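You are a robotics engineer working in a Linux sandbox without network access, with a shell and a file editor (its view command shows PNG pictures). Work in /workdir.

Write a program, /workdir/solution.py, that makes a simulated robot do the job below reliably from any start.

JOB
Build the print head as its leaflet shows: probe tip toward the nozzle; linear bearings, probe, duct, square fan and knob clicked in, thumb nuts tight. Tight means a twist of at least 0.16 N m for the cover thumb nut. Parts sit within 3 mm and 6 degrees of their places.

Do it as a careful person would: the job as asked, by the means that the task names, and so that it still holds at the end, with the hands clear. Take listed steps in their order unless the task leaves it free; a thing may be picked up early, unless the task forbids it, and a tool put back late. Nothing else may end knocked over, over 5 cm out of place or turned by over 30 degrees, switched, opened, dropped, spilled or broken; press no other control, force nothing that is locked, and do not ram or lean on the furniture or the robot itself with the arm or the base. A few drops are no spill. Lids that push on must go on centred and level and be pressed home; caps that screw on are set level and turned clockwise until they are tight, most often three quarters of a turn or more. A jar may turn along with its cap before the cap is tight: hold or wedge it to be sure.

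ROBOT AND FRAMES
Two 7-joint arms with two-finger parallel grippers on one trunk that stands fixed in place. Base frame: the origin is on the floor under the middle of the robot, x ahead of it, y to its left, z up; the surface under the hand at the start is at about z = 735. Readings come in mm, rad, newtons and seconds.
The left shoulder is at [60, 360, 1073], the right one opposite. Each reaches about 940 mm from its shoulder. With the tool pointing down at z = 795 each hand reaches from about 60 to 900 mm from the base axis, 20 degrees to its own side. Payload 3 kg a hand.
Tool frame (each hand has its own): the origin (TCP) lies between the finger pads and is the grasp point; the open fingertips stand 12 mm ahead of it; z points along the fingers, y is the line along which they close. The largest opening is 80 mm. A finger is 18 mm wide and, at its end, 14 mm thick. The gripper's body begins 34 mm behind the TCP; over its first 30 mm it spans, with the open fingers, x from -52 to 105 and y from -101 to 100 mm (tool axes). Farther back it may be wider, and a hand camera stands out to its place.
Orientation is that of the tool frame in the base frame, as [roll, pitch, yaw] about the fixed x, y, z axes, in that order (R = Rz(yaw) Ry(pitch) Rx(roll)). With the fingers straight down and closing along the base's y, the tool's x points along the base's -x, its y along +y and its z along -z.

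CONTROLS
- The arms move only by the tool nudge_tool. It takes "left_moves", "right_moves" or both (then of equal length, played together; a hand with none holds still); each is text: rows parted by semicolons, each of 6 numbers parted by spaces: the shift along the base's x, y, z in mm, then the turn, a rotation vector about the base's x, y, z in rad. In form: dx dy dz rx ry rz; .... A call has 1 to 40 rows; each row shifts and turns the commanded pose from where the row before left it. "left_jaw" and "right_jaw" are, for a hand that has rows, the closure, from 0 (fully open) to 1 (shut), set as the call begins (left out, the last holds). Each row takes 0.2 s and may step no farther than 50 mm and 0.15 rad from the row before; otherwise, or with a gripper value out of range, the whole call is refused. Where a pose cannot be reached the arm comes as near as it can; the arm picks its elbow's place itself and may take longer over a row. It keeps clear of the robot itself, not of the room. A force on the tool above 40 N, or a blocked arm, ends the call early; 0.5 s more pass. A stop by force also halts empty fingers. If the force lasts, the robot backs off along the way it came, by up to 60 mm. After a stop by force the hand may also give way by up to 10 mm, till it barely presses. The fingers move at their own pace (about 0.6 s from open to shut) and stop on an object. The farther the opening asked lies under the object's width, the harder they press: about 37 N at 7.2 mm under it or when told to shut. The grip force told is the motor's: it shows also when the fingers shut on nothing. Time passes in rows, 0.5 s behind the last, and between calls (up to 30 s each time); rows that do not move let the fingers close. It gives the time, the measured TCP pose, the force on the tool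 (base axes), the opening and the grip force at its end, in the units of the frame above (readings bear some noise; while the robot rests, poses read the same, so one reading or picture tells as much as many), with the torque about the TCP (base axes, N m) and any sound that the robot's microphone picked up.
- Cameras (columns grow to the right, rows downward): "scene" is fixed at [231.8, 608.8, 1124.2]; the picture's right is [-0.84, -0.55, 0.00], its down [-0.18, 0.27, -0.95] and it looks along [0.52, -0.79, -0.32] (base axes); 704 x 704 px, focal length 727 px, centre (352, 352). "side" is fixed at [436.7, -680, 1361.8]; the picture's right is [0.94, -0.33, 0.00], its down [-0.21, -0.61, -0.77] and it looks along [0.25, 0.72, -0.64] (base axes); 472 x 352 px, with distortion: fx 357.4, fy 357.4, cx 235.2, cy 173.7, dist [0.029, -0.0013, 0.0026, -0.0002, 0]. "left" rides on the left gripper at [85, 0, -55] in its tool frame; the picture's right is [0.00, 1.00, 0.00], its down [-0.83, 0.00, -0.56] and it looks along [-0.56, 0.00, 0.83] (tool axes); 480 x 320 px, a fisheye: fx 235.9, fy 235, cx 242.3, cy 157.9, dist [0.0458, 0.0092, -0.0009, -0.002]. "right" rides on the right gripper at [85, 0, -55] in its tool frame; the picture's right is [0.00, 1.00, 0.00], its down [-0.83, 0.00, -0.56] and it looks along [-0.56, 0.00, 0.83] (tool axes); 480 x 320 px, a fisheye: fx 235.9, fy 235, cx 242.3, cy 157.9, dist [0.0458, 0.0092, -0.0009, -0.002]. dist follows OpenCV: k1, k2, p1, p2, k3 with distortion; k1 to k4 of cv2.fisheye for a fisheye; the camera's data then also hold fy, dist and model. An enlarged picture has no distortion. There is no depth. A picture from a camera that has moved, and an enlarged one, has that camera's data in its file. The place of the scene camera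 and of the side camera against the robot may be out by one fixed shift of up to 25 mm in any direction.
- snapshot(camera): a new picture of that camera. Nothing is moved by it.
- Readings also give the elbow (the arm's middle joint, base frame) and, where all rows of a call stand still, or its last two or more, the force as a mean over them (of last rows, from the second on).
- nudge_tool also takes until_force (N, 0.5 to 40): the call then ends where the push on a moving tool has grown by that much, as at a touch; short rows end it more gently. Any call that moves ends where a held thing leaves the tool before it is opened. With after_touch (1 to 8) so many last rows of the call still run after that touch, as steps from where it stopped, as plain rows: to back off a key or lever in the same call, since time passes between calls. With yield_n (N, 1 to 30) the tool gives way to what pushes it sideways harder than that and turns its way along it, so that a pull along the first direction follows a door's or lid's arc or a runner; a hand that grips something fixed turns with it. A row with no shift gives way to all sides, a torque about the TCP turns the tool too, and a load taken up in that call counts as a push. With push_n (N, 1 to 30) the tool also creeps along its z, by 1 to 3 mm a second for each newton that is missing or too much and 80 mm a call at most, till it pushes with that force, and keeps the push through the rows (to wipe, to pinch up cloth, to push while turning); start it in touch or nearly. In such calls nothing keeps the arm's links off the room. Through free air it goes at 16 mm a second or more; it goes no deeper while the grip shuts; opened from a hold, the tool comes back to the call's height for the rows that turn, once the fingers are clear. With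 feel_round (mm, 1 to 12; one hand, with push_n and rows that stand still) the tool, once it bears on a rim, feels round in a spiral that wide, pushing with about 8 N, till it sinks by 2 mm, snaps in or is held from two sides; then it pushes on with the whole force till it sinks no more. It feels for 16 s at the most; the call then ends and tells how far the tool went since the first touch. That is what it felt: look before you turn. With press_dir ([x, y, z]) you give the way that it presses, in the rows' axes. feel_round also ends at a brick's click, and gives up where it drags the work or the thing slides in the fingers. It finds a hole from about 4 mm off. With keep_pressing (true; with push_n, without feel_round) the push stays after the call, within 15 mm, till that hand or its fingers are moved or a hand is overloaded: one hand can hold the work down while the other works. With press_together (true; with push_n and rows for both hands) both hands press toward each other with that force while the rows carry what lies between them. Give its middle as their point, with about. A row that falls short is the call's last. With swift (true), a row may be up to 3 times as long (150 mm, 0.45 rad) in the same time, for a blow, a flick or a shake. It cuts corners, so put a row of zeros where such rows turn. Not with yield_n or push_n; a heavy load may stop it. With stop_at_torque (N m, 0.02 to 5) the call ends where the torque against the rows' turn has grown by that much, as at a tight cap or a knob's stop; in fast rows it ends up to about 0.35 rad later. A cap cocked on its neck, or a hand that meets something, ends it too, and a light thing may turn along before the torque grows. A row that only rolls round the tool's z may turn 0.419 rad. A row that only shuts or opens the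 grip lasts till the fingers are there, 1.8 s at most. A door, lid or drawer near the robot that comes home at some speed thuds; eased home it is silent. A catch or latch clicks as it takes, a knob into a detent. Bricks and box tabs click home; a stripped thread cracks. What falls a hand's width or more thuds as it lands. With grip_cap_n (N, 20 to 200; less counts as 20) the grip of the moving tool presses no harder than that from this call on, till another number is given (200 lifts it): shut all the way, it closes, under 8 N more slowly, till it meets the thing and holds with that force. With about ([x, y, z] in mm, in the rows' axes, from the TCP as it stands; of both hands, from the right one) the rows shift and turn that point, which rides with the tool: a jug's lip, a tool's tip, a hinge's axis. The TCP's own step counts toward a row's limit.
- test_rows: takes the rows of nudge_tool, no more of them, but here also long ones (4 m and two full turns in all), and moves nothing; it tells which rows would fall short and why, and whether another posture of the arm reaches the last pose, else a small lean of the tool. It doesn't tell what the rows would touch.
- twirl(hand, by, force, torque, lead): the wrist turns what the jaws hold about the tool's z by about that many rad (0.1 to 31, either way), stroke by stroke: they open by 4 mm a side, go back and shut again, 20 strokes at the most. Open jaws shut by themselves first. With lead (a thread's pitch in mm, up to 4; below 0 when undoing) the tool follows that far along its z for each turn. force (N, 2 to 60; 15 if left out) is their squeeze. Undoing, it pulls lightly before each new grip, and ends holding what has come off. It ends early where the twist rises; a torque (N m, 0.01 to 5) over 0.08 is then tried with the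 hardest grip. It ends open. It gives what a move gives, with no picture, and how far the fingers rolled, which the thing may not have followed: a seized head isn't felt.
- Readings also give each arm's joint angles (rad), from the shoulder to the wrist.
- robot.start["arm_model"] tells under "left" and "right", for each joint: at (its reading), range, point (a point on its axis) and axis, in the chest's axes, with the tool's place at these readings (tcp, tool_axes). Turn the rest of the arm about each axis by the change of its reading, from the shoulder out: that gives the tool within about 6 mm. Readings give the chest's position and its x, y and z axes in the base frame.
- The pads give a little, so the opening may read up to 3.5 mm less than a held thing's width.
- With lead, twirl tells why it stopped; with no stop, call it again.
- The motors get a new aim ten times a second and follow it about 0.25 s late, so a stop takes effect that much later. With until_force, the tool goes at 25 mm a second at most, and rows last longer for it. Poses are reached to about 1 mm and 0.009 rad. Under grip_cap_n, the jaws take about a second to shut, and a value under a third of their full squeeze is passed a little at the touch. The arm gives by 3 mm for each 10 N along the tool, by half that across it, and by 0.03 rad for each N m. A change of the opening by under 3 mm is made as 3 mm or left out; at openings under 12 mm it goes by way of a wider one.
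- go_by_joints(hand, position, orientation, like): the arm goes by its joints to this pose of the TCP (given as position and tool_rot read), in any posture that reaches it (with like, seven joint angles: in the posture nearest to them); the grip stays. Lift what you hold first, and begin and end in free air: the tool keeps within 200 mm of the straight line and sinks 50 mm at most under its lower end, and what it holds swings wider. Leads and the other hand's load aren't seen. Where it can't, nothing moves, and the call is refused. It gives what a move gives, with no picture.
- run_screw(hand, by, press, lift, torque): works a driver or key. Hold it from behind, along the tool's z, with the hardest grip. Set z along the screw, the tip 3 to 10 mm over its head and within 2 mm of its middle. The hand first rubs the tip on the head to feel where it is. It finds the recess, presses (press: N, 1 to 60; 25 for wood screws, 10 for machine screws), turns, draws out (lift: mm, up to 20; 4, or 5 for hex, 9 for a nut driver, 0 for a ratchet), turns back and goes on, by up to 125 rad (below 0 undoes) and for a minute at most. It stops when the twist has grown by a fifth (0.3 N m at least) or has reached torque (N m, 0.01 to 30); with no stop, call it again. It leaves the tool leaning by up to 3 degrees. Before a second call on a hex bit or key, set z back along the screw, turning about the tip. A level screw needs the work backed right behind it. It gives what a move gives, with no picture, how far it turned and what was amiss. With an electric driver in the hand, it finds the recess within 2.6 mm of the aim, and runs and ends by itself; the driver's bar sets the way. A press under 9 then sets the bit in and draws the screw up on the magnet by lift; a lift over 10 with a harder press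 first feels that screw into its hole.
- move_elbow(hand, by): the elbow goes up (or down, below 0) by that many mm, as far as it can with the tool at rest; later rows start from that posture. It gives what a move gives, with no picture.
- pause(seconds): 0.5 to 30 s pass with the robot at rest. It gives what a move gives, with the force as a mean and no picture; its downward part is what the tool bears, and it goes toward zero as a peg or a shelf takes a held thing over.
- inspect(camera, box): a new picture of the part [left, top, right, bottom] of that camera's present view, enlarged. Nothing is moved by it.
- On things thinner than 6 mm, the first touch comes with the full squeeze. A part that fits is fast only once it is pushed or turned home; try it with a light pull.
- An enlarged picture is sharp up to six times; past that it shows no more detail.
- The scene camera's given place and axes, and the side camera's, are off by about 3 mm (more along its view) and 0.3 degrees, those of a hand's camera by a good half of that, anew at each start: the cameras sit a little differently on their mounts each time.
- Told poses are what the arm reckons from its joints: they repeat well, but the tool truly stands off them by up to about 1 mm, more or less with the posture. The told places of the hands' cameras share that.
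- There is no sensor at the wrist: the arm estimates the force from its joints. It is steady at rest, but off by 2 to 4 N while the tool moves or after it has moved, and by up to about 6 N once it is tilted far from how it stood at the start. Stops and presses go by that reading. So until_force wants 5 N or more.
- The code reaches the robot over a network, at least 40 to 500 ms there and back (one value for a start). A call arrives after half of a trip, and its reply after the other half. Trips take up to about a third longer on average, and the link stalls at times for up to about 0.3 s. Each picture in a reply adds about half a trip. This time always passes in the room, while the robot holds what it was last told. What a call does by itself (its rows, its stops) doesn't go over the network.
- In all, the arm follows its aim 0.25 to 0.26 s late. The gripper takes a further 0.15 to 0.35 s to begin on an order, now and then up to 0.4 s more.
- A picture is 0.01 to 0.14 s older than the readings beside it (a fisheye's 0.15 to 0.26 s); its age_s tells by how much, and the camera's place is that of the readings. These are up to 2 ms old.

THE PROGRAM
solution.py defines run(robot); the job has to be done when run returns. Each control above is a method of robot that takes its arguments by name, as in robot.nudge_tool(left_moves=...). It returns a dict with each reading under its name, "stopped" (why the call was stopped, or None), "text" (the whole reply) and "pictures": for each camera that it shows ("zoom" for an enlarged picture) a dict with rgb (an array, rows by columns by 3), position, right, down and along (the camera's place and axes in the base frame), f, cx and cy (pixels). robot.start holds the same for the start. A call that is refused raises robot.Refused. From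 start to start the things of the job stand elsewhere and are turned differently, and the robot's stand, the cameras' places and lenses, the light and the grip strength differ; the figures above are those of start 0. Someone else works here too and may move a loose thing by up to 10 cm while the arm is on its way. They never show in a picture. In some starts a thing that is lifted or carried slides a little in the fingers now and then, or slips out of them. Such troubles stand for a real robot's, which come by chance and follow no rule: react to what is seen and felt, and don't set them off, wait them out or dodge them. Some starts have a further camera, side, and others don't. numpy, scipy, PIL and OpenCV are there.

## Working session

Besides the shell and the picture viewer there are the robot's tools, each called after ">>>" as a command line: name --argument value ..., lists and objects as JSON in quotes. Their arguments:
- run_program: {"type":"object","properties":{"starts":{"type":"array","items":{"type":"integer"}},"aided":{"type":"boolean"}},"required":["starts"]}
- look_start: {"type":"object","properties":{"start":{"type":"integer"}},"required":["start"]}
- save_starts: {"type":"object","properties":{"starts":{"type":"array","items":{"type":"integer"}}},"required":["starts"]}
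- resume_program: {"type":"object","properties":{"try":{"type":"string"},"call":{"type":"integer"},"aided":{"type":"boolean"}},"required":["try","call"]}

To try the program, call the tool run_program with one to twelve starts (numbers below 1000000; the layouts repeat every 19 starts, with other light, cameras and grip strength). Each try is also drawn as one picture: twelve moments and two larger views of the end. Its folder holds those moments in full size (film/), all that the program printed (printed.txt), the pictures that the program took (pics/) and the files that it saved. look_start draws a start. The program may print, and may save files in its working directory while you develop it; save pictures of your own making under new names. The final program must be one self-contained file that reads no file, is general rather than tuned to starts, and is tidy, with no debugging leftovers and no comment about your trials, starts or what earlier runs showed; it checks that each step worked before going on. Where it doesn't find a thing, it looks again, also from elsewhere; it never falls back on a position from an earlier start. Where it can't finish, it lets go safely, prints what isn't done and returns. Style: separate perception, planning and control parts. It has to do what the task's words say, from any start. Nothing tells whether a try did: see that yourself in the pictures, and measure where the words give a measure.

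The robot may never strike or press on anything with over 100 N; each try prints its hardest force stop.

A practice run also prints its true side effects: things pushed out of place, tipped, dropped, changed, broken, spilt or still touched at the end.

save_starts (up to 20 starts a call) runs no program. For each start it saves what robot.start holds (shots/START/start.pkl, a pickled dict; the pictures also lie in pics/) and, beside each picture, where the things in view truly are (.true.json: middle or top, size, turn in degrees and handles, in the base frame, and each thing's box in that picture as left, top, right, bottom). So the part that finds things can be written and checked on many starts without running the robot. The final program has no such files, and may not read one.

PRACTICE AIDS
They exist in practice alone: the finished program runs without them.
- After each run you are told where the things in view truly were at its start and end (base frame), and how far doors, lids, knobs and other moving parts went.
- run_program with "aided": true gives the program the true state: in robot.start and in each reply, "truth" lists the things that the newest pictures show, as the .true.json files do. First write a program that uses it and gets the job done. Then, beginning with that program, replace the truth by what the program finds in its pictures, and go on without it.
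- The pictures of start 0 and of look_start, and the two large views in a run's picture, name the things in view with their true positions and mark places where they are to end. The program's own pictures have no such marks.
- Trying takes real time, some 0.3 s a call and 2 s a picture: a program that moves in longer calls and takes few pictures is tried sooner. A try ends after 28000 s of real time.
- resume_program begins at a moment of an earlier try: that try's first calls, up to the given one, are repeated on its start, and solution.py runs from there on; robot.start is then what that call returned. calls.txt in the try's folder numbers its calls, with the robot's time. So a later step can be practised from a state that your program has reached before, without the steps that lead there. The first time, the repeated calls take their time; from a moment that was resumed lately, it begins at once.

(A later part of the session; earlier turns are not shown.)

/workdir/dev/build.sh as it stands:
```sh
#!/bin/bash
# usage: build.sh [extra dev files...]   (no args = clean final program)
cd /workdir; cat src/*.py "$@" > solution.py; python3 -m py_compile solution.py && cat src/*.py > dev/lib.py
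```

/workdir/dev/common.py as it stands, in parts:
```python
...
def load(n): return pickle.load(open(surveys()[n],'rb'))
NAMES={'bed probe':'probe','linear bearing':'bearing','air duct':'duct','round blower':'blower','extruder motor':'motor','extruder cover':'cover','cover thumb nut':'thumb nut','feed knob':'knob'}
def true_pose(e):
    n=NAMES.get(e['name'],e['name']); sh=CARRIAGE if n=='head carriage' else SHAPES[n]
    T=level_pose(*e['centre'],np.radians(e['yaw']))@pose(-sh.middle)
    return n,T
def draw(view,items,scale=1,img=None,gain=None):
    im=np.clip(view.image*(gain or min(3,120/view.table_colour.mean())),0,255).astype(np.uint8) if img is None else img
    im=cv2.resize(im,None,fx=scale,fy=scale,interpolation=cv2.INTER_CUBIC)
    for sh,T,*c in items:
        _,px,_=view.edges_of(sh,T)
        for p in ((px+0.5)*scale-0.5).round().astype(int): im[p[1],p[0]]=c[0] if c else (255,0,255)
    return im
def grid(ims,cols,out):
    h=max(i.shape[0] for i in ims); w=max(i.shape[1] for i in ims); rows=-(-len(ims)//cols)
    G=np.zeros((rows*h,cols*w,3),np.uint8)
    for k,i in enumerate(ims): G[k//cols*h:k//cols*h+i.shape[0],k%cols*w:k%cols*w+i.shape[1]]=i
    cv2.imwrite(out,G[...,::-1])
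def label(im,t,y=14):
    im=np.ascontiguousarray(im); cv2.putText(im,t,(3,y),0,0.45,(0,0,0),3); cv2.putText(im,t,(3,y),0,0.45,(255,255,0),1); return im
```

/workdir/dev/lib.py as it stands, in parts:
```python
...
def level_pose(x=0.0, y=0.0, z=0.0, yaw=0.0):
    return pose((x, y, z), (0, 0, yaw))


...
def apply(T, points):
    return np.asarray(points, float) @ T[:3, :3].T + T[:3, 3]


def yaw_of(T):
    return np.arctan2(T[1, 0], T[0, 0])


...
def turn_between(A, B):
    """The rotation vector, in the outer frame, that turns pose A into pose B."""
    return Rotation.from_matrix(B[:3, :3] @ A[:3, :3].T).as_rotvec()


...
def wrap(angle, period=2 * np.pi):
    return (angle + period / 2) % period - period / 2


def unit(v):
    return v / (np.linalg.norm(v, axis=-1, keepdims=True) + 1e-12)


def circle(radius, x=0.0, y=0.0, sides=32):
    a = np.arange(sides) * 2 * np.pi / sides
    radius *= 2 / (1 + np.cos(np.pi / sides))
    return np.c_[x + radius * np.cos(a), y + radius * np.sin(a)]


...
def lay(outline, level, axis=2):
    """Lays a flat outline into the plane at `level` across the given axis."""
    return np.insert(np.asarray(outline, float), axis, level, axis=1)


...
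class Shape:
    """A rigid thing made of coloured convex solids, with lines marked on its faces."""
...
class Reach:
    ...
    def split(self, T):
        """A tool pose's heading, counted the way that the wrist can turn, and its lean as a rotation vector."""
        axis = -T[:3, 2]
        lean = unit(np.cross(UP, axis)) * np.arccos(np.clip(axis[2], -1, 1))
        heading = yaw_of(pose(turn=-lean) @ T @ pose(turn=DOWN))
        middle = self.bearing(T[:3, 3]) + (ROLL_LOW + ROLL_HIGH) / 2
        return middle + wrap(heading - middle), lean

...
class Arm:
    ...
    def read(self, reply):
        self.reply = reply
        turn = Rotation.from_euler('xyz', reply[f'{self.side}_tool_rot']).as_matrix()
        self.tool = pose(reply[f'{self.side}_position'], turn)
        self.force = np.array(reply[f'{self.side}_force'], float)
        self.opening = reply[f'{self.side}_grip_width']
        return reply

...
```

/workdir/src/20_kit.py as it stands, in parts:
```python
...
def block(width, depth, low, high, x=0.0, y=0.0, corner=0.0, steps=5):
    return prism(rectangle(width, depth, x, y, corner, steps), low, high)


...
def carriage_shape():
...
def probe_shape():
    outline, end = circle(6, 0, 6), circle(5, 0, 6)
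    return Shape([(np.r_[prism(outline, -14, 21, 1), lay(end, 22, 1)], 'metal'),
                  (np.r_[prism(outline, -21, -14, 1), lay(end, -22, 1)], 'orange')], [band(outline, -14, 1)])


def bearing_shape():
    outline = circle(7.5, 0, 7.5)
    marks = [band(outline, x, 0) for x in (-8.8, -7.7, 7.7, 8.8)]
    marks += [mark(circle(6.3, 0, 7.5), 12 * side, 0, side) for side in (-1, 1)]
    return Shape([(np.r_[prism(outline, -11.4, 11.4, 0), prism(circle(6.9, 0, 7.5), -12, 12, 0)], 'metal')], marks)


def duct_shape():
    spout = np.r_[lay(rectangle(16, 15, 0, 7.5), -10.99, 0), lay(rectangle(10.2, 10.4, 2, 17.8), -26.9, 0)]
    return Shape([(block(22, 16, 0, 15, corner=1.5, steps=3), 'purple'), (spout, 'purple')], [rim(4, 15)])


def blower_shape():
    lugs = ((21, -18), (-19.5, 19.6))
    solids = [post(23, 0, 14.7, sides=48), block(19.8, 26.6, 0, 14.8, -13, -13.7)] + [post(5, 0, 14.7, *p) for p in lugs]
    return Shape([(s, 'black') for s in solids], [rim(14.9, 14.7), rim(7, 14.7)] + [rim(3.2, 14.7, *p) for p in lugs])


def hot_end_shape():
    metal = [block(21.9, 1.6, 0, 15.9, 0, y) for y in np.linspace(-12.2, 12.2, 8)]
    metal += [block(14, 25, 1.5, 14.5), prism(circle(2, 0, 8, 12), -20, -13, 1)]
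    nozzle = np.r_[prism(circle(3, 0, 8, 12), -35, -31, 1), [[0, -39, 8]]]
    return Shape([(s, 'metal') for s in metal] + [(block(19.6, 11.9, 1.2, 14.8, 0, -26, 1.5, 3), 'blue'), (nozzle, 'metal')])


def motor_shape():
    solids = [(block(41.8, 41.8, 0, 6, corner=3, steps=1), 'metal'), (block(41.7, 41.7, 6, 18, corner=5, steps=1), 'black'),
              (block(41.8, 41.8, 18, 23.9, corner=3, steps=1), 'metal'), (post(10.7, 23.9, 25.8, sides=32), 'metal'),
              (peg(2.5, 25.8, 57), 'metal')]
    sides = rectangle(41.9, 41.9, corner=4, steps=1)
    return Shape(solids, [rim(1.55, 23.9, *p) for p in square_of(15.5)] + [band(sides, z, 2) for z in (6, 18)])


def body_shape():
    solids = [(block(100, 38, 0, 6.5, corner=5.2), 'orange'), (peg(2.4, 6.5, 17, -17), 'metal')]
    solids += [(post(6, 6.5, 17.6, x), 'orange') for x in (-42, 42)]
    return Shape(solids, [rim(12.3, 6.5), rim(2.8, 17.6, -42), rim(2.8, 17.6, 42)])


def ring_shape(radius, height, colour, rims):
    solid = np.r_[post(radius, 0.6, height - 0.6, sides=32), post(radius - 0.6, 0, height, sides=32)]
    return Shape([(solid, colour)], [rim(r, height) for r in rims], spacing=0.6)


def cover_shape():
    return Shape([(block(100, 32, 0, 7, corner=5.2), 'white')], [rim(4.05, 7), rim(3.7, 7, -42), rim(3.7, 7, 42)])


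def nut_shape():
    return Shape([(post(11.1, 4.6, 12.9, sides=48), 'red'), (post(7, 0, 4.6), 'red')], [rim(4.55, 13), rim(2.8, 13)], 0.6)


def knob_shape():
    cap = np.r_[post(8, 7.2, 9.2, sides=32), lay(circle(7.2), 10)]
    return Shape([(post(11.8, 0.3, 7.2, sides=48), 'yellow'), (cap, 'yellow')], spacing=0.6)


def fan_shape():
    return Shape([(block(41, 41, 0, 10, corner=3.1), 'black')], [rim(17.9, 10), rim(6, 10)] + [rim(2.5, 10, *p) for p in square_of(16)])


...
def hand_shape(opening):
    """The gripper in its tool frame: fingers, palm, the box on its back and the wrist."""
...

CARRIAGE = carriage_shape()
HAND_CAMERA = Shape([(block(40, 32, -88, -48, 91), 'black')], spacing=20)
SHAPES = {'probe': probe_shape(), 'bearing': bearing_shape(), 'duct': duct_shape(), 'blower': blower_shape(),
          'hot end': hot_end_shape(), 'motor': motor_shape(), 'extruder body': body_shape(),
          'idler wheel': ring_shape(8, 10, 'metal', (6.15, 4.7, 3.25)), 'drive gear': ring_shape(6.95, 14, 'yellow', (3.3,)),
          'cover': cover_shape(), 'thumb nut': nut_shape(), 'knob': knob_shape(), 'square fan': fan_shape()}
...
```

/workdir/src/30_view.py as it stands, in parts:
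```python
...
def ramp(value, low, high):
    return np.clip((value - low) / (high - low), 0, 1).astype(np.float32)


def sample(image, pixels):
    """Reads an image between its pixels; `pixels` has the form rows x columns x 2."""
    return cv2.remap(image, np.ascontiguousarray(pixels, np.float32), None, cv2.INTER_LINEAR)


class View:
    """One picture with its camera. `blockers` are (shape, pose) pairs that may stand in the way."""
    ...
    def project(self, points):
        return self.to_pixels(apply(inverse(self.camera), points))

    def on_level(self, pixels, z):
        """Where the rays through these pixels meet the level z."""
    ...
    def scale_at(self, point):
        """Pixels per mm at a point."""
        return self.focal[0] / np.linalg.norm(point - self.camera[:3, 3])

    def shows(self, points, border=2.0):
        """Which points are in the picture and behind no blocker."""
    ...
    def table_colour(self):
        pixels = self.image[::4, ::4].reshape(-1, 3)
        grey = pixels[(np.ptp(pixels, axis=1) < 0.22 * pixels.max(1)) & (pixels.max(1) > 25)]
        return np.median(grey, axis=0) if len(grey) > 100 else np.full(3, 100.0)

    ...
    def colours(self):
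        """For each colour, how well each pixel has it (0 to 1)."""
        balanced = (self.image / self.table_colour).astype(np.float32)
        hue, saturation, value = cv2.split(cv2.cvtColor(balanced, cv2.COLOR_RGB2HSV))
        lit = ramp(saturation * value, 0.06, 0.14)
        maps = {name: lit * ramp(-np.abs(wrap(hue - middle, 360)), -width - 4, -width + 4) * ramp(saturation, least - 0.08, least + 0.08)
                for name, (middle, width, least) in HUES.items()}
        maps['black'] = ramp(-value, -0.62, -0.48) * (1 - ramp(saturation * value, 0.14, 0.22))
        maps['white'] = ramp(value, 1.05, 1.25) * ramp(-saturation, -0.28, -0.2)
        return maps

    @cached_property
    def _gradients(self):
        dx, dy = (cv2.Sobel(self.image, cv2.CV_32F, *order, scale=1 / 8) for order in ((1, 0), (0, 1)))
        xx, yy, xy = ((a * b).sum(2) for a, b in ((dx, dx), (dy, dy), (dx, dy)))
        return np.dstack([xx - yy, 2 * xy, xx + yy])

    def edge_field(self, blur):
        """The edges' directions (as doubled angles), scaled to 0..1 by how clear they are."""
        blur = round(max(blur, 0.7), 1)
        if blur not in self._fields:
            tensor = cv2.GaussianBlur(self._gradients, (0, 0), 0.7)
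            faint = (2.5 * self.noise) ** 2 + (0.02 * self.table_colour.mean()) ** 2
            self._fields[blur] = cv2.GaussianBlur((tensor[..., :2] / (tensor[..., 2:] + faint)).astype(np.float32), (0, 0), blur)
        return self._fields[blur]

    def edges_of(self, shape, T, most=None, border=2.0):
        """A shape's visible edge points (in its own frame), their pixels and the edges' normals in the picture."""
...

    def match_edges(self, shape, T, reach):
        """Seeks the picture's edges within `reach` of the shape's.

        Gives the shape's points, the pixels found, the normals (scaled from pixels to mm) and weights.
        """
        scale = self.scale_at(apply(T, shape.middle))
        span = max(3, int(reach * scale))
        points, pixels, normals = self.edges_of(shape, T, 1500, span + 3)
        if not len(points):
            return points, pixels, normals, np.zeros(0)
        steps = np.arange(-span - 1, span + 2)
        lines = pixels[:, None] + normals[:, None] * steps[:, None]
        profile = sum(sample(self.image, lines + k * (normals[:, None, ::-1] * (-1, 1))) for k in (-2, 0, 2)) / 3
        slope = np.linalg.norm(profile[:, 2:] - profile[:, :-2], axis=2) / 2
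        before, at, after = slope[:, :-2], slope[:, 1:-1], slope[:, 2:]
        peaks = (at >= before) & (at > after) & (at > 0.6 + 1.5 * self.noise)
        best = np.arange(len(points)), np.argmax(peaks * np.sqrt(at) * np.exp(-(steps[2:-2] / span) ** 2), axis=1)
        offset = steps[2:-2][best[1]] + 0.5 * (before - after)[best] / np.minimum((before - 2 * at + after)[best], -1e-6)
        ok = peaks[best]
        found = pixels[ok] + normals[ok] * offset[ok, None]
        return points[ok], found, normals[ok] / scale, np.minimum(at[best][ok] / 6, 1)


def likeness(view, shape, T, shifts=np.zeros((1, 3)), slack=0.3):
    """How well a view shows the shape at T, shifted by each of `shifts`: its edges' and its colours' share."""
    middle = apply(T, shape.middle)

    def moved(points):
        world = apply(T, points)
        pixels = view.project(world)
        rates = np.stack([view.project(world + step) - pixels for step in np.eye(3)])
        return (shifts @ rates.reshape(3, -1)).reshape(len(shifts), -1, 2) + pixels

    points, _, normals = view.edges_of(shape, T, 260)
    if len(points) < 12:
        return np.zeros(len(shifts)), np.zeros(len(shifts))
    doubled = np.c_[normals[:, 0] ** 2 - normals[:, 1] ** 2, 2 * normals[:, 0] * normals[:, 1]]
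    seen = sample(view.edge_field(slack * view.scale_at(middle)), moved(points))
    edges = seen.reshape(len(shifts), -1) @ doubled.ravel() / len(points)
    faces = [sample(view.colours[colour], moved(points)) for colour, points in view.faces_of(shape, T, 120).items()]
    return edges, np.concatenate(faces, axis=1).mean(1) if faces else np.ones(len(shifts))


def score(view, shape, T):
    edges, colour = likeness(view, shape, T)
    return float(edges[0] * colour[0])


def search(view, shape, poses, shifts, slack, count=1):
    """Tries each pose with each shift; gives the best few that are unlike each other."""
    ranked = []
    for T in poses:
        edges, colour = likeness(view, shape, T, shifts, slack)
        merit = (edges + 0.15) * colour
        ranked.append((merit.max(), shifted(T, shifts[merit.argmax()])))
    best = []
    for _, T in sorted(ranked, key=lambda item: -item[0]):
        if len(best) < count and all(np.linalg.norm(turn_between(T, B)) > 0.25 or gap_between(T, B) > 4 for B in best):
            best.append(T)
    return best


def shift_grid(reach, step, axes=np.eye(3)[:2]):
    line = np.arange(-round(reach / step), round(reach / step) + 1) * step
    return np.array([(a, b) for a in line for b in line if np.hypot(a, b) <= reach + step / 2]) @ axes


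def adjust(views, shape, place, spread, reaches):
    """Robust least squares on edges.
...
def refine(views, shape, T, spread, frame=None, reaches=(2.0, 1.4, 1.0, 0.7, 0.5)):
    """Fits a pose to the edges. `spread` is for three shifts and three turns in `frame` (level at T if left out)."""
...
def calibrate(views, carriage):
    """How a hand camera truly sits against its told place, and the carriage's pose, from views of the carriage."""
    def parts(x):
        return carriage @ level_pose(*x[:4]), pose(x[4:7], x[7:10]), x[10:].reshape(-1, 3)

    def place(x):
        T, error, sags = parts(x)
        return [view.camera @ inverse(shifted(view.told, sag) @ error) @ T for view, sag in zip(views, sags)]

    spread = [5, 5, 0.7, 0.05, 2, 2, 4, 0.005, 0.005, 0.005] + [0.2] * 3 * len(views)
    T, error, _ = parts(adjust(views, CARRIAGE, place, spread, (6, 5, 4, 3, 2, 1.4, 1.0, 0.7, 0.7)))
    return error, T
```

View /workdir/pics/o1.png

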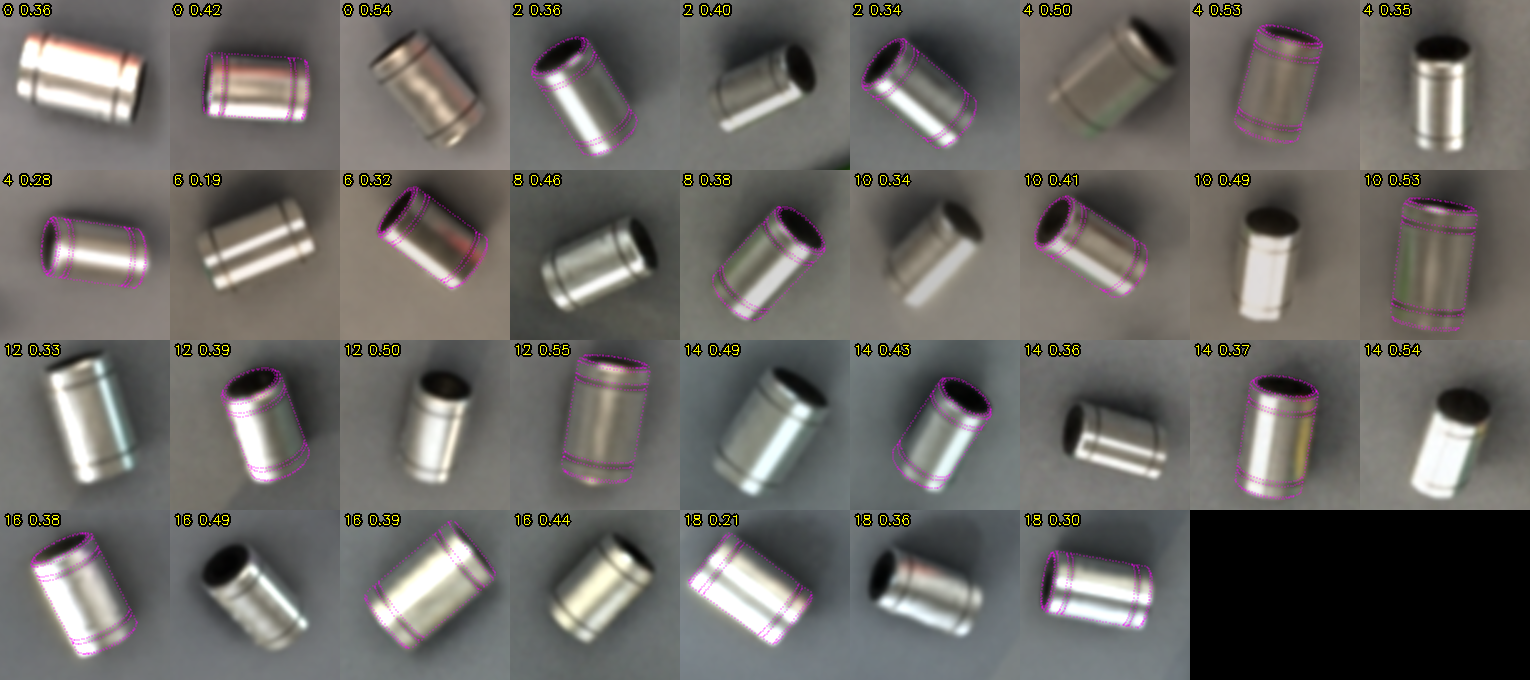

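```bash
cd /workdir; python3 - <<'EOF'
s=open('src/20_kit.py').read()
i=s.index("CARRIAGE = carriage_shape()")
s=s[:i]+'''@dataclass(eq=False)
class Kind:
    """One kind of part."""
    name: str
    shape: Shape
    cue: str        # the colour by which it is first spotted
    turns: int      # how many turned poses look and fit alike; 0 for a round part

    def yaws(self, step):
        return np.arange(0, 2 * np.pi / self.turns, step) if self.turns else [0.0]


TABLE_Z = 735.0
HAND_CAMERA = Shape([(block(40, 32, -88, -48, 91), 'black')], spacing=20)
CARRIAGE = Kind('carriage', carriage_shape(), 'teal', 1)
PROBE = Kind('probe', probe_shape(), 'orange', 1)
BEARING = Kind('bearing', bearing_shape(), 'metal', 2)
DUCT = Kind('duct', duct_shape(), 'purple', 1)
BLOWER = Kind('blower', blower_shape(), 'black', 1)
HOT_END = Kind('hot end', hot_end_shape(), 'blue', 1)
MOTOR = Kind('motor', motor_shape(), 'metal', 4)
BODY = Kind('extruder body', body_shape(), 'orange', 1)
IDLER = Kind('idler wheel', ring_shape(8, 10, 'metal', (6.15, 4.7, 3.25)), 'metal', 0)
GEAR = Kind('drive gear', ring_shape(6.95, 14, 'yellow', (3.3,)), 'yellow', 0)
COVER = Kind('cover', cover_shape(), 'white', 2)
NUT = Kind('thumb nut', nut_shape(), 'red', 0)
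KNOB = Kind('knob', knob_shape(), 'yellow', 0)
FAN = Kind('square fan', fan_shape(), 'black', 4)
KINDS = (PROBE, BEARING, DUCT, BLOWER, HOT_END, MOTOR, BODY, IDLER, GEAR, COVER, NUT, KNOB, FAN)


'''
open('src/20_kit.py','w').write(s)
s=open('src/30_view.py').read()
s=s.replace("adjust(views, CARRIAGE, place","adjust(views, CARRIAGE.shape, place")
s=s.replace("""        return maps

""","""        maps['metal'] = self.relief * (1 - lit * ramp(saturation, 0.3, 0.45))
        return maps

""")
s=s.replace("""        return np.dstack([xx - yy, 2 * xy, xx + yy])

""","""        tensor = cv2.GaussianBlur(np.dstack([xx - yy, 2 * xy, xx + yy]), (0, 0), 0.7)
        faint = (2.5 * self.noise) ** 2 + (0.02 * self.table_colour.mean()) ** 2
        return (tensor / (tensor[..., 2:] + faint)).astype(np.float32)

    @property
    def relief(self):
        \"\"\"How clear an edge each pixel lies on (0 to 1).\"\"\"
        return self._gradients[..., 2]

""")
s=s.replace("""            tensor = cv2.GaussianBlur(self._gradients, (0, 0), 0.7)
            faint = (2.5 * self.noise) ** 2 + (0.02 * self.table_colour.mean()) ** 2
            self._fields[blur] = cv2.GaussianBlur((tensor[..., :2] / (tensor[..., 2:] + faint)).astype(np.float32), (0, 0), blur)
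""","""            self._fields[blur] = cv2.GaussianBlur(self._gradients[..., :2], (0, 0), blur)
""")
open('src/30_view.py','w').write(s)
open('src/32_find.py','w').write('''@dataclass(eq=False)
class Sighting:
    """A part, where it was seen and how well it matched."""
    kind: Kind
    pose: np.ndarray
    score: float = 0.0

    @property
    def middle(self):
        return apply(self.pose, self.kind.shape.middle)


@lru_cache(maxsize=None)
def cue_of(kind):
    """The middle of a part's telling colour and the area that it covers, seen from above."""
    points = kind.shape.face_points[kind.shape.face_colours == kind.cue]
    return points.mean(0), ConvexHull(points[:, :2]).volume


def spots(view, kind):
    """Points where a patch of about the part's colour and size shows."""
    middle, area = cue_of(kind)
    level = TABLE_Z + middle[2]
    cue = view.colours[kind.cue]
    if kind.cue == 'metal':
        blur = 0.6 * np.sqrt(area / np.pi) * view.scale_at(view.on_level(view.centre, level)) / 2
        small = cv2.resize(cue, None, fx=0.5, fy=0.5, interpolation=cv2.INTER_AREA)
        blobs = cv2.GaussianBlur(small, (0, 0), blur) - cv2.GaussianBlur(small, (0, 0), 2.5 * blur)
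        peaks = (blobs > 0.17) & (blobs == cv2.dilate(blobs, np.ones((int(2 * blur) * 2 + 1,) * 2)))
        return list(view.on_level(2 * np.argwhere(peaks)[:, ::-1] + 0.5, level))
    mask = (cue > 0.5) & (view.relief < 0.6) if kind.cue == 'white' else cue > 0.5
    outlines, _ = cv2.findContours(cv2.morphologyEx(np.uint8(mask), cv2.MORPH_OPEN, np.ones((3, 3))), cv2.RETR_LIST, cv2.CHAIN_APPROX_SIMPLE)
    patches = [cv2.moments(np.float32(view.on_level(outline[:, 0], level)[:, :2])) for outline in outlines if len(outline) > 3]
    return [np.array([m['m10'] / m['m00'], m['m01'] / m['m00'], level]) for m in patches if 0.4 * area < m['m00'] < 1.6 * area + 200]


def sight(view, kind, spot, reach=None):
    """The best pose on the table for a part whose telling colour is near `spot`."""
    shape, (middle, _) = kind.shape, cue_of(kind)
    slack = 0.5 + shape.radius / 50
    reach = reach or 4 + shape.radius / 4
    poses = [level_pose(*spot[:2], TABLE_Z, yaw) @ level_pose(*-middle[:2]) for yaw in kind.yaws(3 * slack / shape.radius)]
    found = [refine([view], shape, T, (3, 3, 0.01, 1e-4, 1e-4, 0.1), reaches=(2.5 * slack, 1.5 * slack, slack))
             for T in search(view, shape, poses, shift_grid(reach, 1.2 * slack), slack, 2)]
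    return max((Sighting(kind, T, score(view, shape, T)) for T in found), key=lambda seen: seen.score)


''')
s=open('dev/common.py').read()
s=s.replace("def true_pose","KIND={k.name:k for k in KINDS}; KIND['head carriage']=CARRIAGE; SHAPES={n:k.shape for n,k in KIND.items()}\ndef true_pose").replace("sh=CARRIAGE if n=='head carriage' else SHAPES[n]","sh=SHAPES[n]")
open('dev/common.py','w').write(s)
EOF
dev/build.sh dev/x_survey.py; cd dev; cat > t5.py <<'EOF'
from common import *
import collections
from multiprocessing import Pool
def job(n):
    D=load(n); t=time.process_time(); vs=[View(q['pic'],blockers=[(hand_shape(80),q['tool'])]) for q in D['tiles']]
    tr=[true_pose(e) for e in D['truth']]; out=[]; got=set()
    for iv,v in enumerate(vs):
        for k in KINDS:
            for p in spots(v,k):
                s=sight(v,k,p); what='-'; ok=False
                for i,(m,T) in enumerate(tr):
                    d=np.linalg.norm((apply(T,SHAPES[m].middle)-s.middle)[:2])
                    if d<SHAPES[m].radius+5: what=m
                    if m==k.name and d<8 and (not k.turns or abs(wrap(yaw_of(T)-yaw_of(s.pose),2*np.pi/k.turns))<0.15): ok=True; got.add(i); break
                out.append((k.name,ok,what,s.score,n,iv,s.pose,v.shows(apply(s.pose,k.shape.corners)).mean()))
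    print(n,len(out),'t %.1f'%(time.process_time()-t),'missed',[tr[i][0] for i in range(1,16) if i not in got],flush=True)
    return out
if __name__=='__main__':
    R=sum(Pool(2).map(job,range(19)),[]); pickle.dump(R,open('/tmp/det.pkl','wb'))
    for k in KINDS:
        a=[r[3] for r in R if r[0]==k.name and r[1]]; f=sorted([r for r in R if r[0]==k.name and not r[1] and r[7]>0.7],key=lambda r:-r[3])
        print(k.name,len(a),np.percentile(a,[0,10,50]),'false',len(f),[(r[2],round(r[3],2),r[4],r[5]) for r in f[:5]])
EOF
time python3 t5.py
```

```text
3 481 t 12.4 missed ['probe']
0 538 t 16.4 missed []
4 541 t 14.7 missed []
1 607 t 15.8 missed []
5 612 t 15.4 missed ['bearing']
2 521 t 13.6 missed []
6 622 t 18.4 missed ['bearing']
9 659 t 17.6 missed []
7 418 t 11.9 missed ['bearing']
10 580 t 16.1 missed []
8 497 t 13.3 missed []
11 664 t 16.6 missed ['bearing']
12 539 t 14.5 missed []
15 569 t 16.2 missed ['bearing']
13 541 t 17.2 missed ['bearing']
16 572 t 14.8 missed []
14 563 t 14.4 missed []
17 489 t 13.1 missed []
18 542 t 14.3 missed ['bearing']
probe 34 [0.34 0.44 0.56] false 113 [('probe', 0.6, 3, 10), ('probe', 0.48, 12, 9), ('probe', 0.44, 0, 9), ('probe', 0.44, 17, 9), ('extruder body', 0.35, 5, 1)]
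bearing 45 [0.28 0.36 0.42] false 2115 [('-', 0.6, 5, 0), ('-', 0.58, 18, 6), ('-', 0.56, 5, 11), ('-', 0.55, 3, 10), ('-', 0.54, 2, 4)]
duct 44 [0.53 0.63 0.72] false 2 [('-', 0.1, 0, 0), ('-', 0.07, 13, 0)]
blower 47 [0.39 0.46 0.52] false 87 [('square fan', 0.26, 13, 2), ('square fan', 0.24, 5, 10), ('square fan', 0.23, 11, 9), ('square fan', 0.22, 9, 6), ('square fan', 0.22, 9, 10)]
hot end 45 [0.3  0.39 0.49] false 4 [('-', 0.1, 0, 0), ('-', 0.09, 6, 11), ('-', 0.08, 13, 0), ('-', 0.06, 7, 6)]
motor 38 [0.35 0.53 0.65] false 261 [('square fan', 0.48, 6, 7), ('square fan', 0.46, 16, 6), ('square fan', 0.45, 15, 6), ('square fan', 0.42, 4, 11), ('square fan', 0.42, 11, 10)]
extruder body 38 [0.71 0.73 0.77] false 3 [('extruder body', 0.74, 17, 4), ('-', 0.16, 13, 0), ('-', 0.14, 0, 0)]
idler wheel 52 [0.41 0.62 0.75] false 3972 [('-', 0.89, 14, 9), ('-', 0.88, 10, 10), ('-', 0.88, 2, 10), ('-', 0.87, 2, 10), ('-', 0.87, 11, 10)]
drive gear 47 [0.3  0.69 0.78] false 294 [('-', 0.61, 18, 5), ('-', 0.61, 9, 0), ('-', 0.61, 0, 5), ('-', 0.6, 5, 0), ('-', 0.58, 6, 0)]
cover 38 [0.62 0.76 0.91] false 103 [('-', 0.59, 15, 11), ('-', 0.58, 12, 11), ('-', 0.52, 17, 11), ('-', 0.51, 9, 11), ('-', 0.51, 13, 11)]
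thumb nut 89 [0.24 0.65 0.68] false 6 [('-', 0.18, 13, 0), ('-', 0.16, 7, 6), ('-', 0.15, 0, 0), ('-', 0.12, 13, 0), ('-', 0.11, 0, 0)]
knob 42 [0.33 0.75 0.8 ] false 246 [('-', 0.61, 13, 5), ('-', 0.53, 16, 0), ('-', 0.5, 6, 5), ('-', 0.48, 0, 5), ('-', 0.44, 18, 5)]
square fan 48 [0.58 0.62 0.69] false 110 [('blower', 0.34, 12, 7), ('blower', 0.27, 16, 10), ('blower', 0.27, 3, 11), ('blower', 0.26, 1, 11), ('blower', 0.25, 9, 10)]
real	2m28.137s
user	4m45.444s
sys	0m2.201s
```

```bash
cd /workdir; python3 - <<'EOF'
s=open('src/30_view.py').read()
s=s.replace("""        maps['metal'] = self.relief * (1 - lit * ramp(saturation, 0.3, 0.45))
""","""        maps['metal'] = self.relief * (1 - lit * ramp(saturation, 0.3, 0.45))
        maps['table'] = ramp(-self.relief, -0.7, -0.4) * ramp(-saturation, -0.3, -0.2) * ramp(value, 0.25, 0.4)
""")
open('src/30_view.py','w').write(s)
s=open('src/32_find.py').read()
s=s.replace("peaks = (blobs > 0.17)","peaks = (blobs > 0.1)")
s=s.replace('''def sight(view''','''def bare_round(view, points, gaps):
    """How much bare table shows round the outline of these points, at the given gaps from it."""
    pixels = view.project(points)
    outward = unit(circle(1.0, sides=48))
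    outline = pixels[np.argmax(outward @ pixels.T, axis=1)]
    ring = np.concatenate([outline + outward * gap * view.scale_at(points[0]) for gap in gaps])
    ring = ring[view.shows(view.on_level(ring, TABLE_Z))]
    return float(sample(view.colours['table'], ring[None]).mean()) if len(ring) else 0.0


def sightings(view, kind):
    """Everything in a view that may be this part, lying on the table."""
    middle, _ = cue_of(kind)
    room = lay(circle(np.linalg.norm(kind.shape.corners - middle, axis=1).max()), 0)
    return [sight(view, kind, spot) for spot in spots(view, kind) if bare_round(view, spot + room, (3, 6)) > 0.5]


def sight(view''')
s=s.replace("    return max((Sighting(kind, T, score(view, shape, T)) for T in found), key=lambda seen: seen.score)",
"""    merits = [score(view, shape, T) * bare_round(view, apply(T, shape.corners), (2.5, 5)) ** 2 for T in found]
    return Sighting(kind, found[np.argmax(merits)], max(merits))""")
open('src/32_find.py','w').write(s)
s=open('dev/t5.py').read()
s=s.replace("for p in spots(v,k):","for s in sightings(v,k):").replace("s=sight(v,k,p); ","")
open('dev/t5.py','w').write(s)
EOF
dev/build.sh dev/x_survey.py; cd dev; time python3 t5.py
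cat > t6.py <<'EOF'
from common import *
R=pickle.load(open('/tmp/det.pkl','rb')); ims=[]
for name,cnt in [a.split(':') for a in sys.argv[1:]]:
    f=sorted([r for r in R if r[0]==name and not r[1] and r[7]>0.7],key=lambda r:-r[3])[:int(cnt)]
    for r in f:
        q=load(r[4])['tiles'][r[5]]; v=View(q['pic']); sh=SHAPES[name]; z=2.0 if sh.radius<35 else 1.0
        c=v.project(apply(r[6],sh.middle))*z
        ims.append(label(cv2.getRectSubPix(draw(v,[(sh,r[6])],z),(200,200),tuple(map(float,c))),'%s %.2f L%d'%(name,r[3],r[4])))
grid(ims,8,'../pics/o1.png')
EOF
python3 t6.py probe:4 bearing:12 "idler wheel:4" cover:4 motor:3 knob:2 "drive gear:2" "extruder body:1"
```

```text
3 356 t 11.8 missed ['motor', 'extruder body', 'probe', 'bearing']
0 517 t 16.5 missed []
4 396 t 13.4 missed ['knob']
1 398 t 13.7 missed ['knob']
5 406 t 13.2 missed ['bearing']
2 391 t 12.5 missed []
6 478 t 16.3 missed ['bearing']
9 390 t 15.1 missed ['knob', 'probe', 'bearing']
7 352 t 11.9 missed ['probe', 'bearing']
10 415 t 15.0 missed ['knob', 'bearing']
8 337 t 11.4 missed ['probe', 'bearing']
11 417 t 14.9 missed ['idler wheel', 'knob', 'bearing', 'bearing']
12 408 t 13.9 missed ['bearing']
15 398 t 14.6 missed ['knob', 'bearing']
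13 486 t 16.2 missed ['bearing', 'bearing']
16 392 t 12.8 missed []
14 393 t 12.6 missed ['extruder body']
17 378 t 13.0 missed ['bearing']
18 449 t 15.5 missed ['bearing', 'bearing']
probe 27 [0.01 0.03 0.12] false 103 [('probe', 0.22, 3, 10), ('probe', 0.16, 9, 7), ('probe', 0.15, 0, 9), ('probe', 0.13, 1, 10), ('probe', 0.13, 7, 2)]
bearing 27 [0.06 0.09 0.14] false 1770 [('idler wheel', 0.39, 16, 3), ('idler wheel', 0.37, 15, 1), ('bearing', 0.37, 10, 11), ('idler wheel', 0.36, 0, 3), ('-', 0.36, 6, 11)]
duct 43 [0.05 0.16 0.34] false 0 []
blower 38 [0.06 0.13 0.19] false 68 [('square fan', 0.18, 9, 7), ('square fan', 0.18, 5, 10), ('square fan', 0.17, 0, 8), ('square fan', 0.17, 12, 6), ('square fan', 0.17, 10, 6)]
hot end 42 [0.01 0.07 0.18] false 5 [('hot end', 0.07, 12, 8), ('hot end', 0.06, 15, 10), ('-', 0.02, 6, 11), ('hot end', 0.02, 13, 4), ('-', 0.0, 13, 0)]
motor 38 [0.09 0.14 0.32] false 516 [('square fan', 0.27, 7, 6), ('square fan', 0.26, 14, 2), ('square fan', 0.26, 4, 11), ('square fan', 0.26, 15, 6), ('hot end', 0.26, 11, 7)]
extruder body 25 [0.02 0.11 0.19] false 12 [('extruder body', 0.33, 14, 0), ('extruder body', 0.29, 9, 0), ('extruder body', 0.22, 17, 5), ('extruder body', 0.21, 7, 5), ('extruder body', 0.17, 8, 5)]
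idler wheel 29 [0.04 0.14 0.22] false 2285 [('-', 0.44, 15, 10), ('-', 0.34, 14, 10), ('-', 0.32, 0, 10), ('-', 0.31, 6, 10), ('-', 0.31, 0, 10)]
drive gear 39 [0.   0.06 0.19] false 4 [('-', 0.08, 6, 0), ('-', 0.07, 5, 6), ('-', 0.06, 11, 0), ('-', 0.05, 13, 0)]
cover 34 [0.05 0.12 0.23] false 71 [('-', 0.16, 12, 6), ('cover', 0.16, 14, 3), ('-', 0.15, 15, 11), ('-', 0.15, 11, 11), ('-', 0.14, 13, 6)]
thumb nut 58 [0.03 0.09 0.17] false 3 [('-', 0.06, 13, 0), ('-', 0.04, 0, 0), ('-', 0.03, 11, 0)]
knob 16 [0.01 0.06 0.13] false 39 [('drive gear', 0.26, 7, 6), ('drive gear', 0.24, 16, 2), ('drive gear', 0.24, 12, 3), ('drive gear', 0.24, 0, 2), ('drive gear', 0.23, 12, 4)]
square fan 37 [0.01 0.11 0.2 ] false 74 [('square fan', 0.19, 15, 7), ('square fan', 0.15, 15, 6), ('blower', 0.12, 1, 11), ('square fan', 0.11, 16, 6), ('blower', 0.1, 0, 8)]
real	2m17.523s
user	4m22.724s
sys	0m2.381s
```

View /workdir/pics/o1.png

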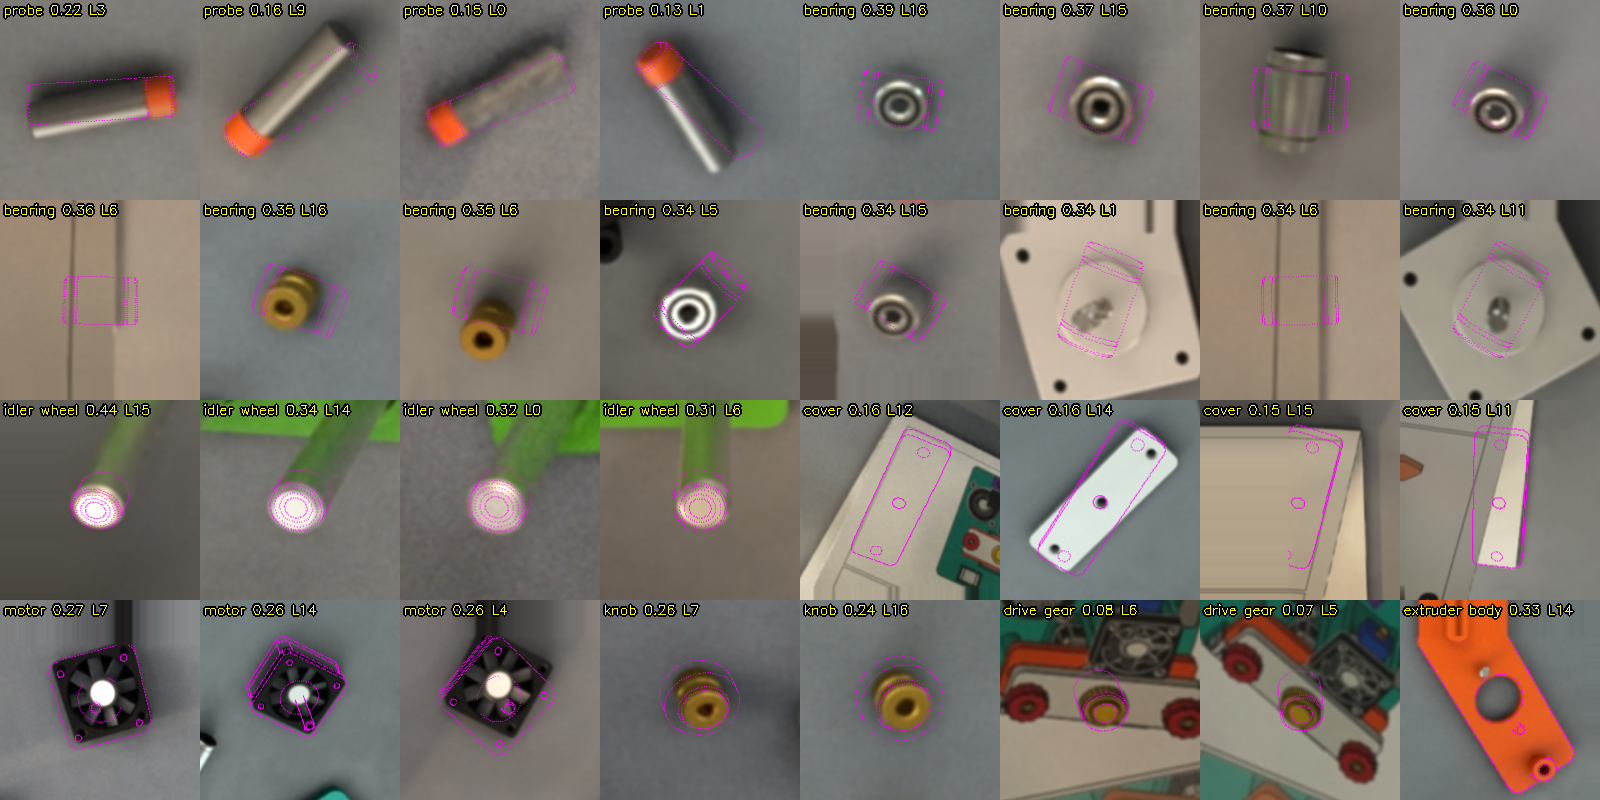

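```bash
cd /workdir; python3 - <<'EOF'
s=open('src/30_view.py').read()
s=s.replace("ramp(-self.relief, -0.7, -0.4) *","ramp(-self.relief, -0.85, -0.65) *")
old=s[s.index("    def match_edges("):s.index("def likeness")]
new='''    def _slopes_across(self, pixels, normals, span):
        """How fast the colour changes along short lines across the given edge points."""
        lines = pixels[:, None] + normals[:, None] * np.arange(-span - 1, span + 2)[:, None]
        profile = sum(sample(self.image, lines + k * (normals[:, None, ::-1] * (-1, 1))) for k in (-2, 0, 2)) / 3
        return np.linalg.norm(profile[:, 2:] - profile[:, :-2], axis=2) / 2

    def edge_share(self, shape, T):
        """The share of a shape's edges that show as sharp edges in the picture."""
        _, pixels, normals = self.edges_of(shape, T, 500, 8)
        if len(pixels) < 12:
            return 0.0
        near = int(np.clip(round(0.4 * self.scale_at(T[:3, 3])), 1, 3))
        span = near + 4
        slope = self._slopes_across(pixels, normals, span)
        peak = slope[:, span - near:span + near + 1].max(1)
        rise = peak - np.maximum(slope[:, :span + 1].min(1), slope[:, span:].min(1))
        return float(ramp(rise - 0.25 * peak, 0.3 * self.noise, 0.3 + 1.3 * self.noise).mean())

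    def match_edges(self, shape, T, reach):
        """Seeks the picture's edges within `reach` of the shape's.

        Gives the shape's points, the pixels found, the normals (scaled from pixels to mm) and weights.
        """
        scale = self.scale_at(apply(T, shape.middle))
        span = max(3, int(reach * scale))
        points, pixels, normals = self.edges_of(shape, T, 1500, span + 3)
        if not len(points):
            return points, pixels, normals, np.zeros(0)
        steps = np.arange(1 - span, span)
        slope = self._slopes_across(pixels, normals, span)
        before, at, after = slope[:, :-2], slope[:, 1:-1], slope[:, 2:]
        peaks = (at >= before) & (at > after) & (at > 0.6 + 1.5 * self.noise)
        best = np.arange(len(points)), np.argmax(peaks * np.sqrt(at) * np.exp(-(steps / span) ** 2), axis=1)
        offset = steps[best[1]] + 0.5 * (before - after)[best] / np.minimum((before - 2 * at + after)[best], -1e-6)
        ok = peaks[best]
        found = pixels[ok] + normals[ok] * offset[ok, None]
        return points[ok], found, normals[ok] / scale, np.minimum(at[best][ok] / 6, 1)


'''
s=s.replace(old,new)
s=s.replace("""    edges, colour = likeness(view, shape, T)
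    return float(edges[0] * colour[0])""","""    return view.edge_share(shape, T) * float(likeness(view, shape, T)[1][0])""")
s=s.replace("np.linalg.norm(turn_between(T, B)) > 0.25","np.linalg.norm(turn_between(T, B)) > 0.15")
open('src/30_view.py','w').write(s)
s=open('src/32_find.py').read()
s=s.replace("(3, 6)) > 0.5","(5, 9)) > 0.6").replace("(2.5, 5)) ** 2","(5, 9))").replace("slack, 2)]","slack, 4)]").replace("blobs > 0.1)","blobs > 0.14)")
open('src/32_find.py','w').write(s)
EOF
dev/build.sh dev/x_survey.py; cd dev; time python3 t5.py | grep -v 'missed \[\]'
```

```text
3 283 t 12.7 missed ['probe']
0 397 t 16.9 missed ['probe', 'bearing']
5 330 t 13.9 missed ['bearing']
6 390 t 17.0 missed ['bearing']
7 268 t 11.5 missed ['bearing']
11 376 t 15.7 missed ['bearing']
15 353 t 15.4 missed ['bearing']
18 372 t 15.9 missed ['bearing']
probe 30 [0.32 0.5  0.72] false 80 [('probe', 0.71, 4, 2), ('probe', 0.64, 12, 9), ('probe', 0.63, 3, 10), ('probe', 0.62, 0, 9), ('probe', 0.51, 17, 9)]
bearing 46 [0.43 0.78 0.88] false 1312 [('bearing', 0.94, 5, 10), ('bearing', 0.89, 0, 2), ('-', 0.81, 6, 11), ('-', 0.72, 2, 0), ('hot end', 0.7, 13, 2)]
duct 43 [0.62 0.77 0.86] false 0 []
blower 47 [0.63 0.74 0.8 ] false 58 [('square fan', 0.49, 0, 8), ('square fan', 0.48, 15, 10), ('square fan', 0.48, 14, 2), ('square fan', 0.46, 18, 8), ('square fan', 0.45, 9, 7)]
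hot end 44 [0.63 0.77 0.85] false 1 [('hot end', 0.68, 11, 9)]
motor 43 [0.39 0.67 0.9 ] false 331 [('square fan', 0.7, 5, 11), ('square fan', 0.7, 18, 8), ('square fan', 0.69, 3, 6), ('square fan', 0.67, 15, 10), ('square fan', 0.67, 8, 10)]
extruder body 38 [0.35 0.59 0.8 ] false 0 []
idler wheel 51 [0.17 0.68 0.88] false 1973 [('-', 0.83, 11, 11), ('-', 0.77, 10, 10), ('-', 0.76, 6, 11), ('-', 0.76, 14, 5), ('bearing', 0.74, 17, 6)]
drive gear 47 [0.04 0.8  0.87] false 2 [('knob', 0.71, 16, 2), ('knob', 0.67, 18, 9)]
cover 37 [0.34 0.67 0.82] false 56 [('-', 0.56, 13, 11), ('-', 0.54, 13, 6), ('-', 0.5, 15, 11), ('-', 0.5, 18, 11), ('-', 0.5, 17, 11)]
thumb nut 89 [0.06 0.52 0.61] false 1 [('-', 0.17, 13, 0)]
knob 42 [0.27 0.66 0.79] false 39 [('drive gear', 0.38, 17, 4), ('drive gear', 0.36, 5, 2), ('drive gear', 0.35, 0, 3), ('drive gear', 0.35, 4, 4), ('drive gear', 0.31, 18, 2)]
square fan 45 [0.56 0.69 0.75] false 79 [('blower', 0.57, 12, 7), ('blower', 0.5, 4, 10), ('blower', 0.49, 11, 8), ('blower', 0.45, 9, 10), ('blower', 0.43, 17, 7)]
real	2m24.879s
user	4m36.:00s
sys	0m2.058s
```

```bash
cd /workdir/dev; python3 t6.py probe:4 bearing:8 "idler wheel:6" "hot end:1" cover:2 motor:3; cat > t7.py <<'EOF'
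from common import *
ims=[]
for n in (6,7,11,15,18):
    D=load(n); vs=[View(q['pic'],blockers=[(hand_shape(80),q['tool'])]) for q in D['tiles']]
    for e in D['truth'][1:]:
        k,T=true_pose(e); sh=SHAPES[k]
        if k!='bearing': continue
        for v in vs:
            if v.shows(apply(T,sh.corners),5).all():
                m=apply(T,sh.middle); sp=spots(v,BEARING); d=[np.linalg.norm((p-m)[:2]) for p in sp] or [99]
                if min(d)>6:
                    c=tuple(map(float,v.project(m)))
                    ims.append(label(cv2.resize(cv2.getRectSubPix(draw(v,[]),(100,100),c),None,fx=2,fy=2),'%d d%.0f'%(n,min(d))))
                    ims.append(cv2.resize(cv2.getRectSubPix(np.uint8(np.dstack([v.colours['metal']]*3)*255),(100,100),c),None,fx=2,fy=2))
a=cv2.imread('../pics/o1.png')[...,::-1]
grid(ims[:16],8,'../pics/o2.png'); b=cv2.imread('../pics/o2.png')[...,::-1]; cv2.imwrite('../pics/o1.png',np.r_[a,b][...,::-1])
EOF
python3 t7.py
```

```text
(no output)
```

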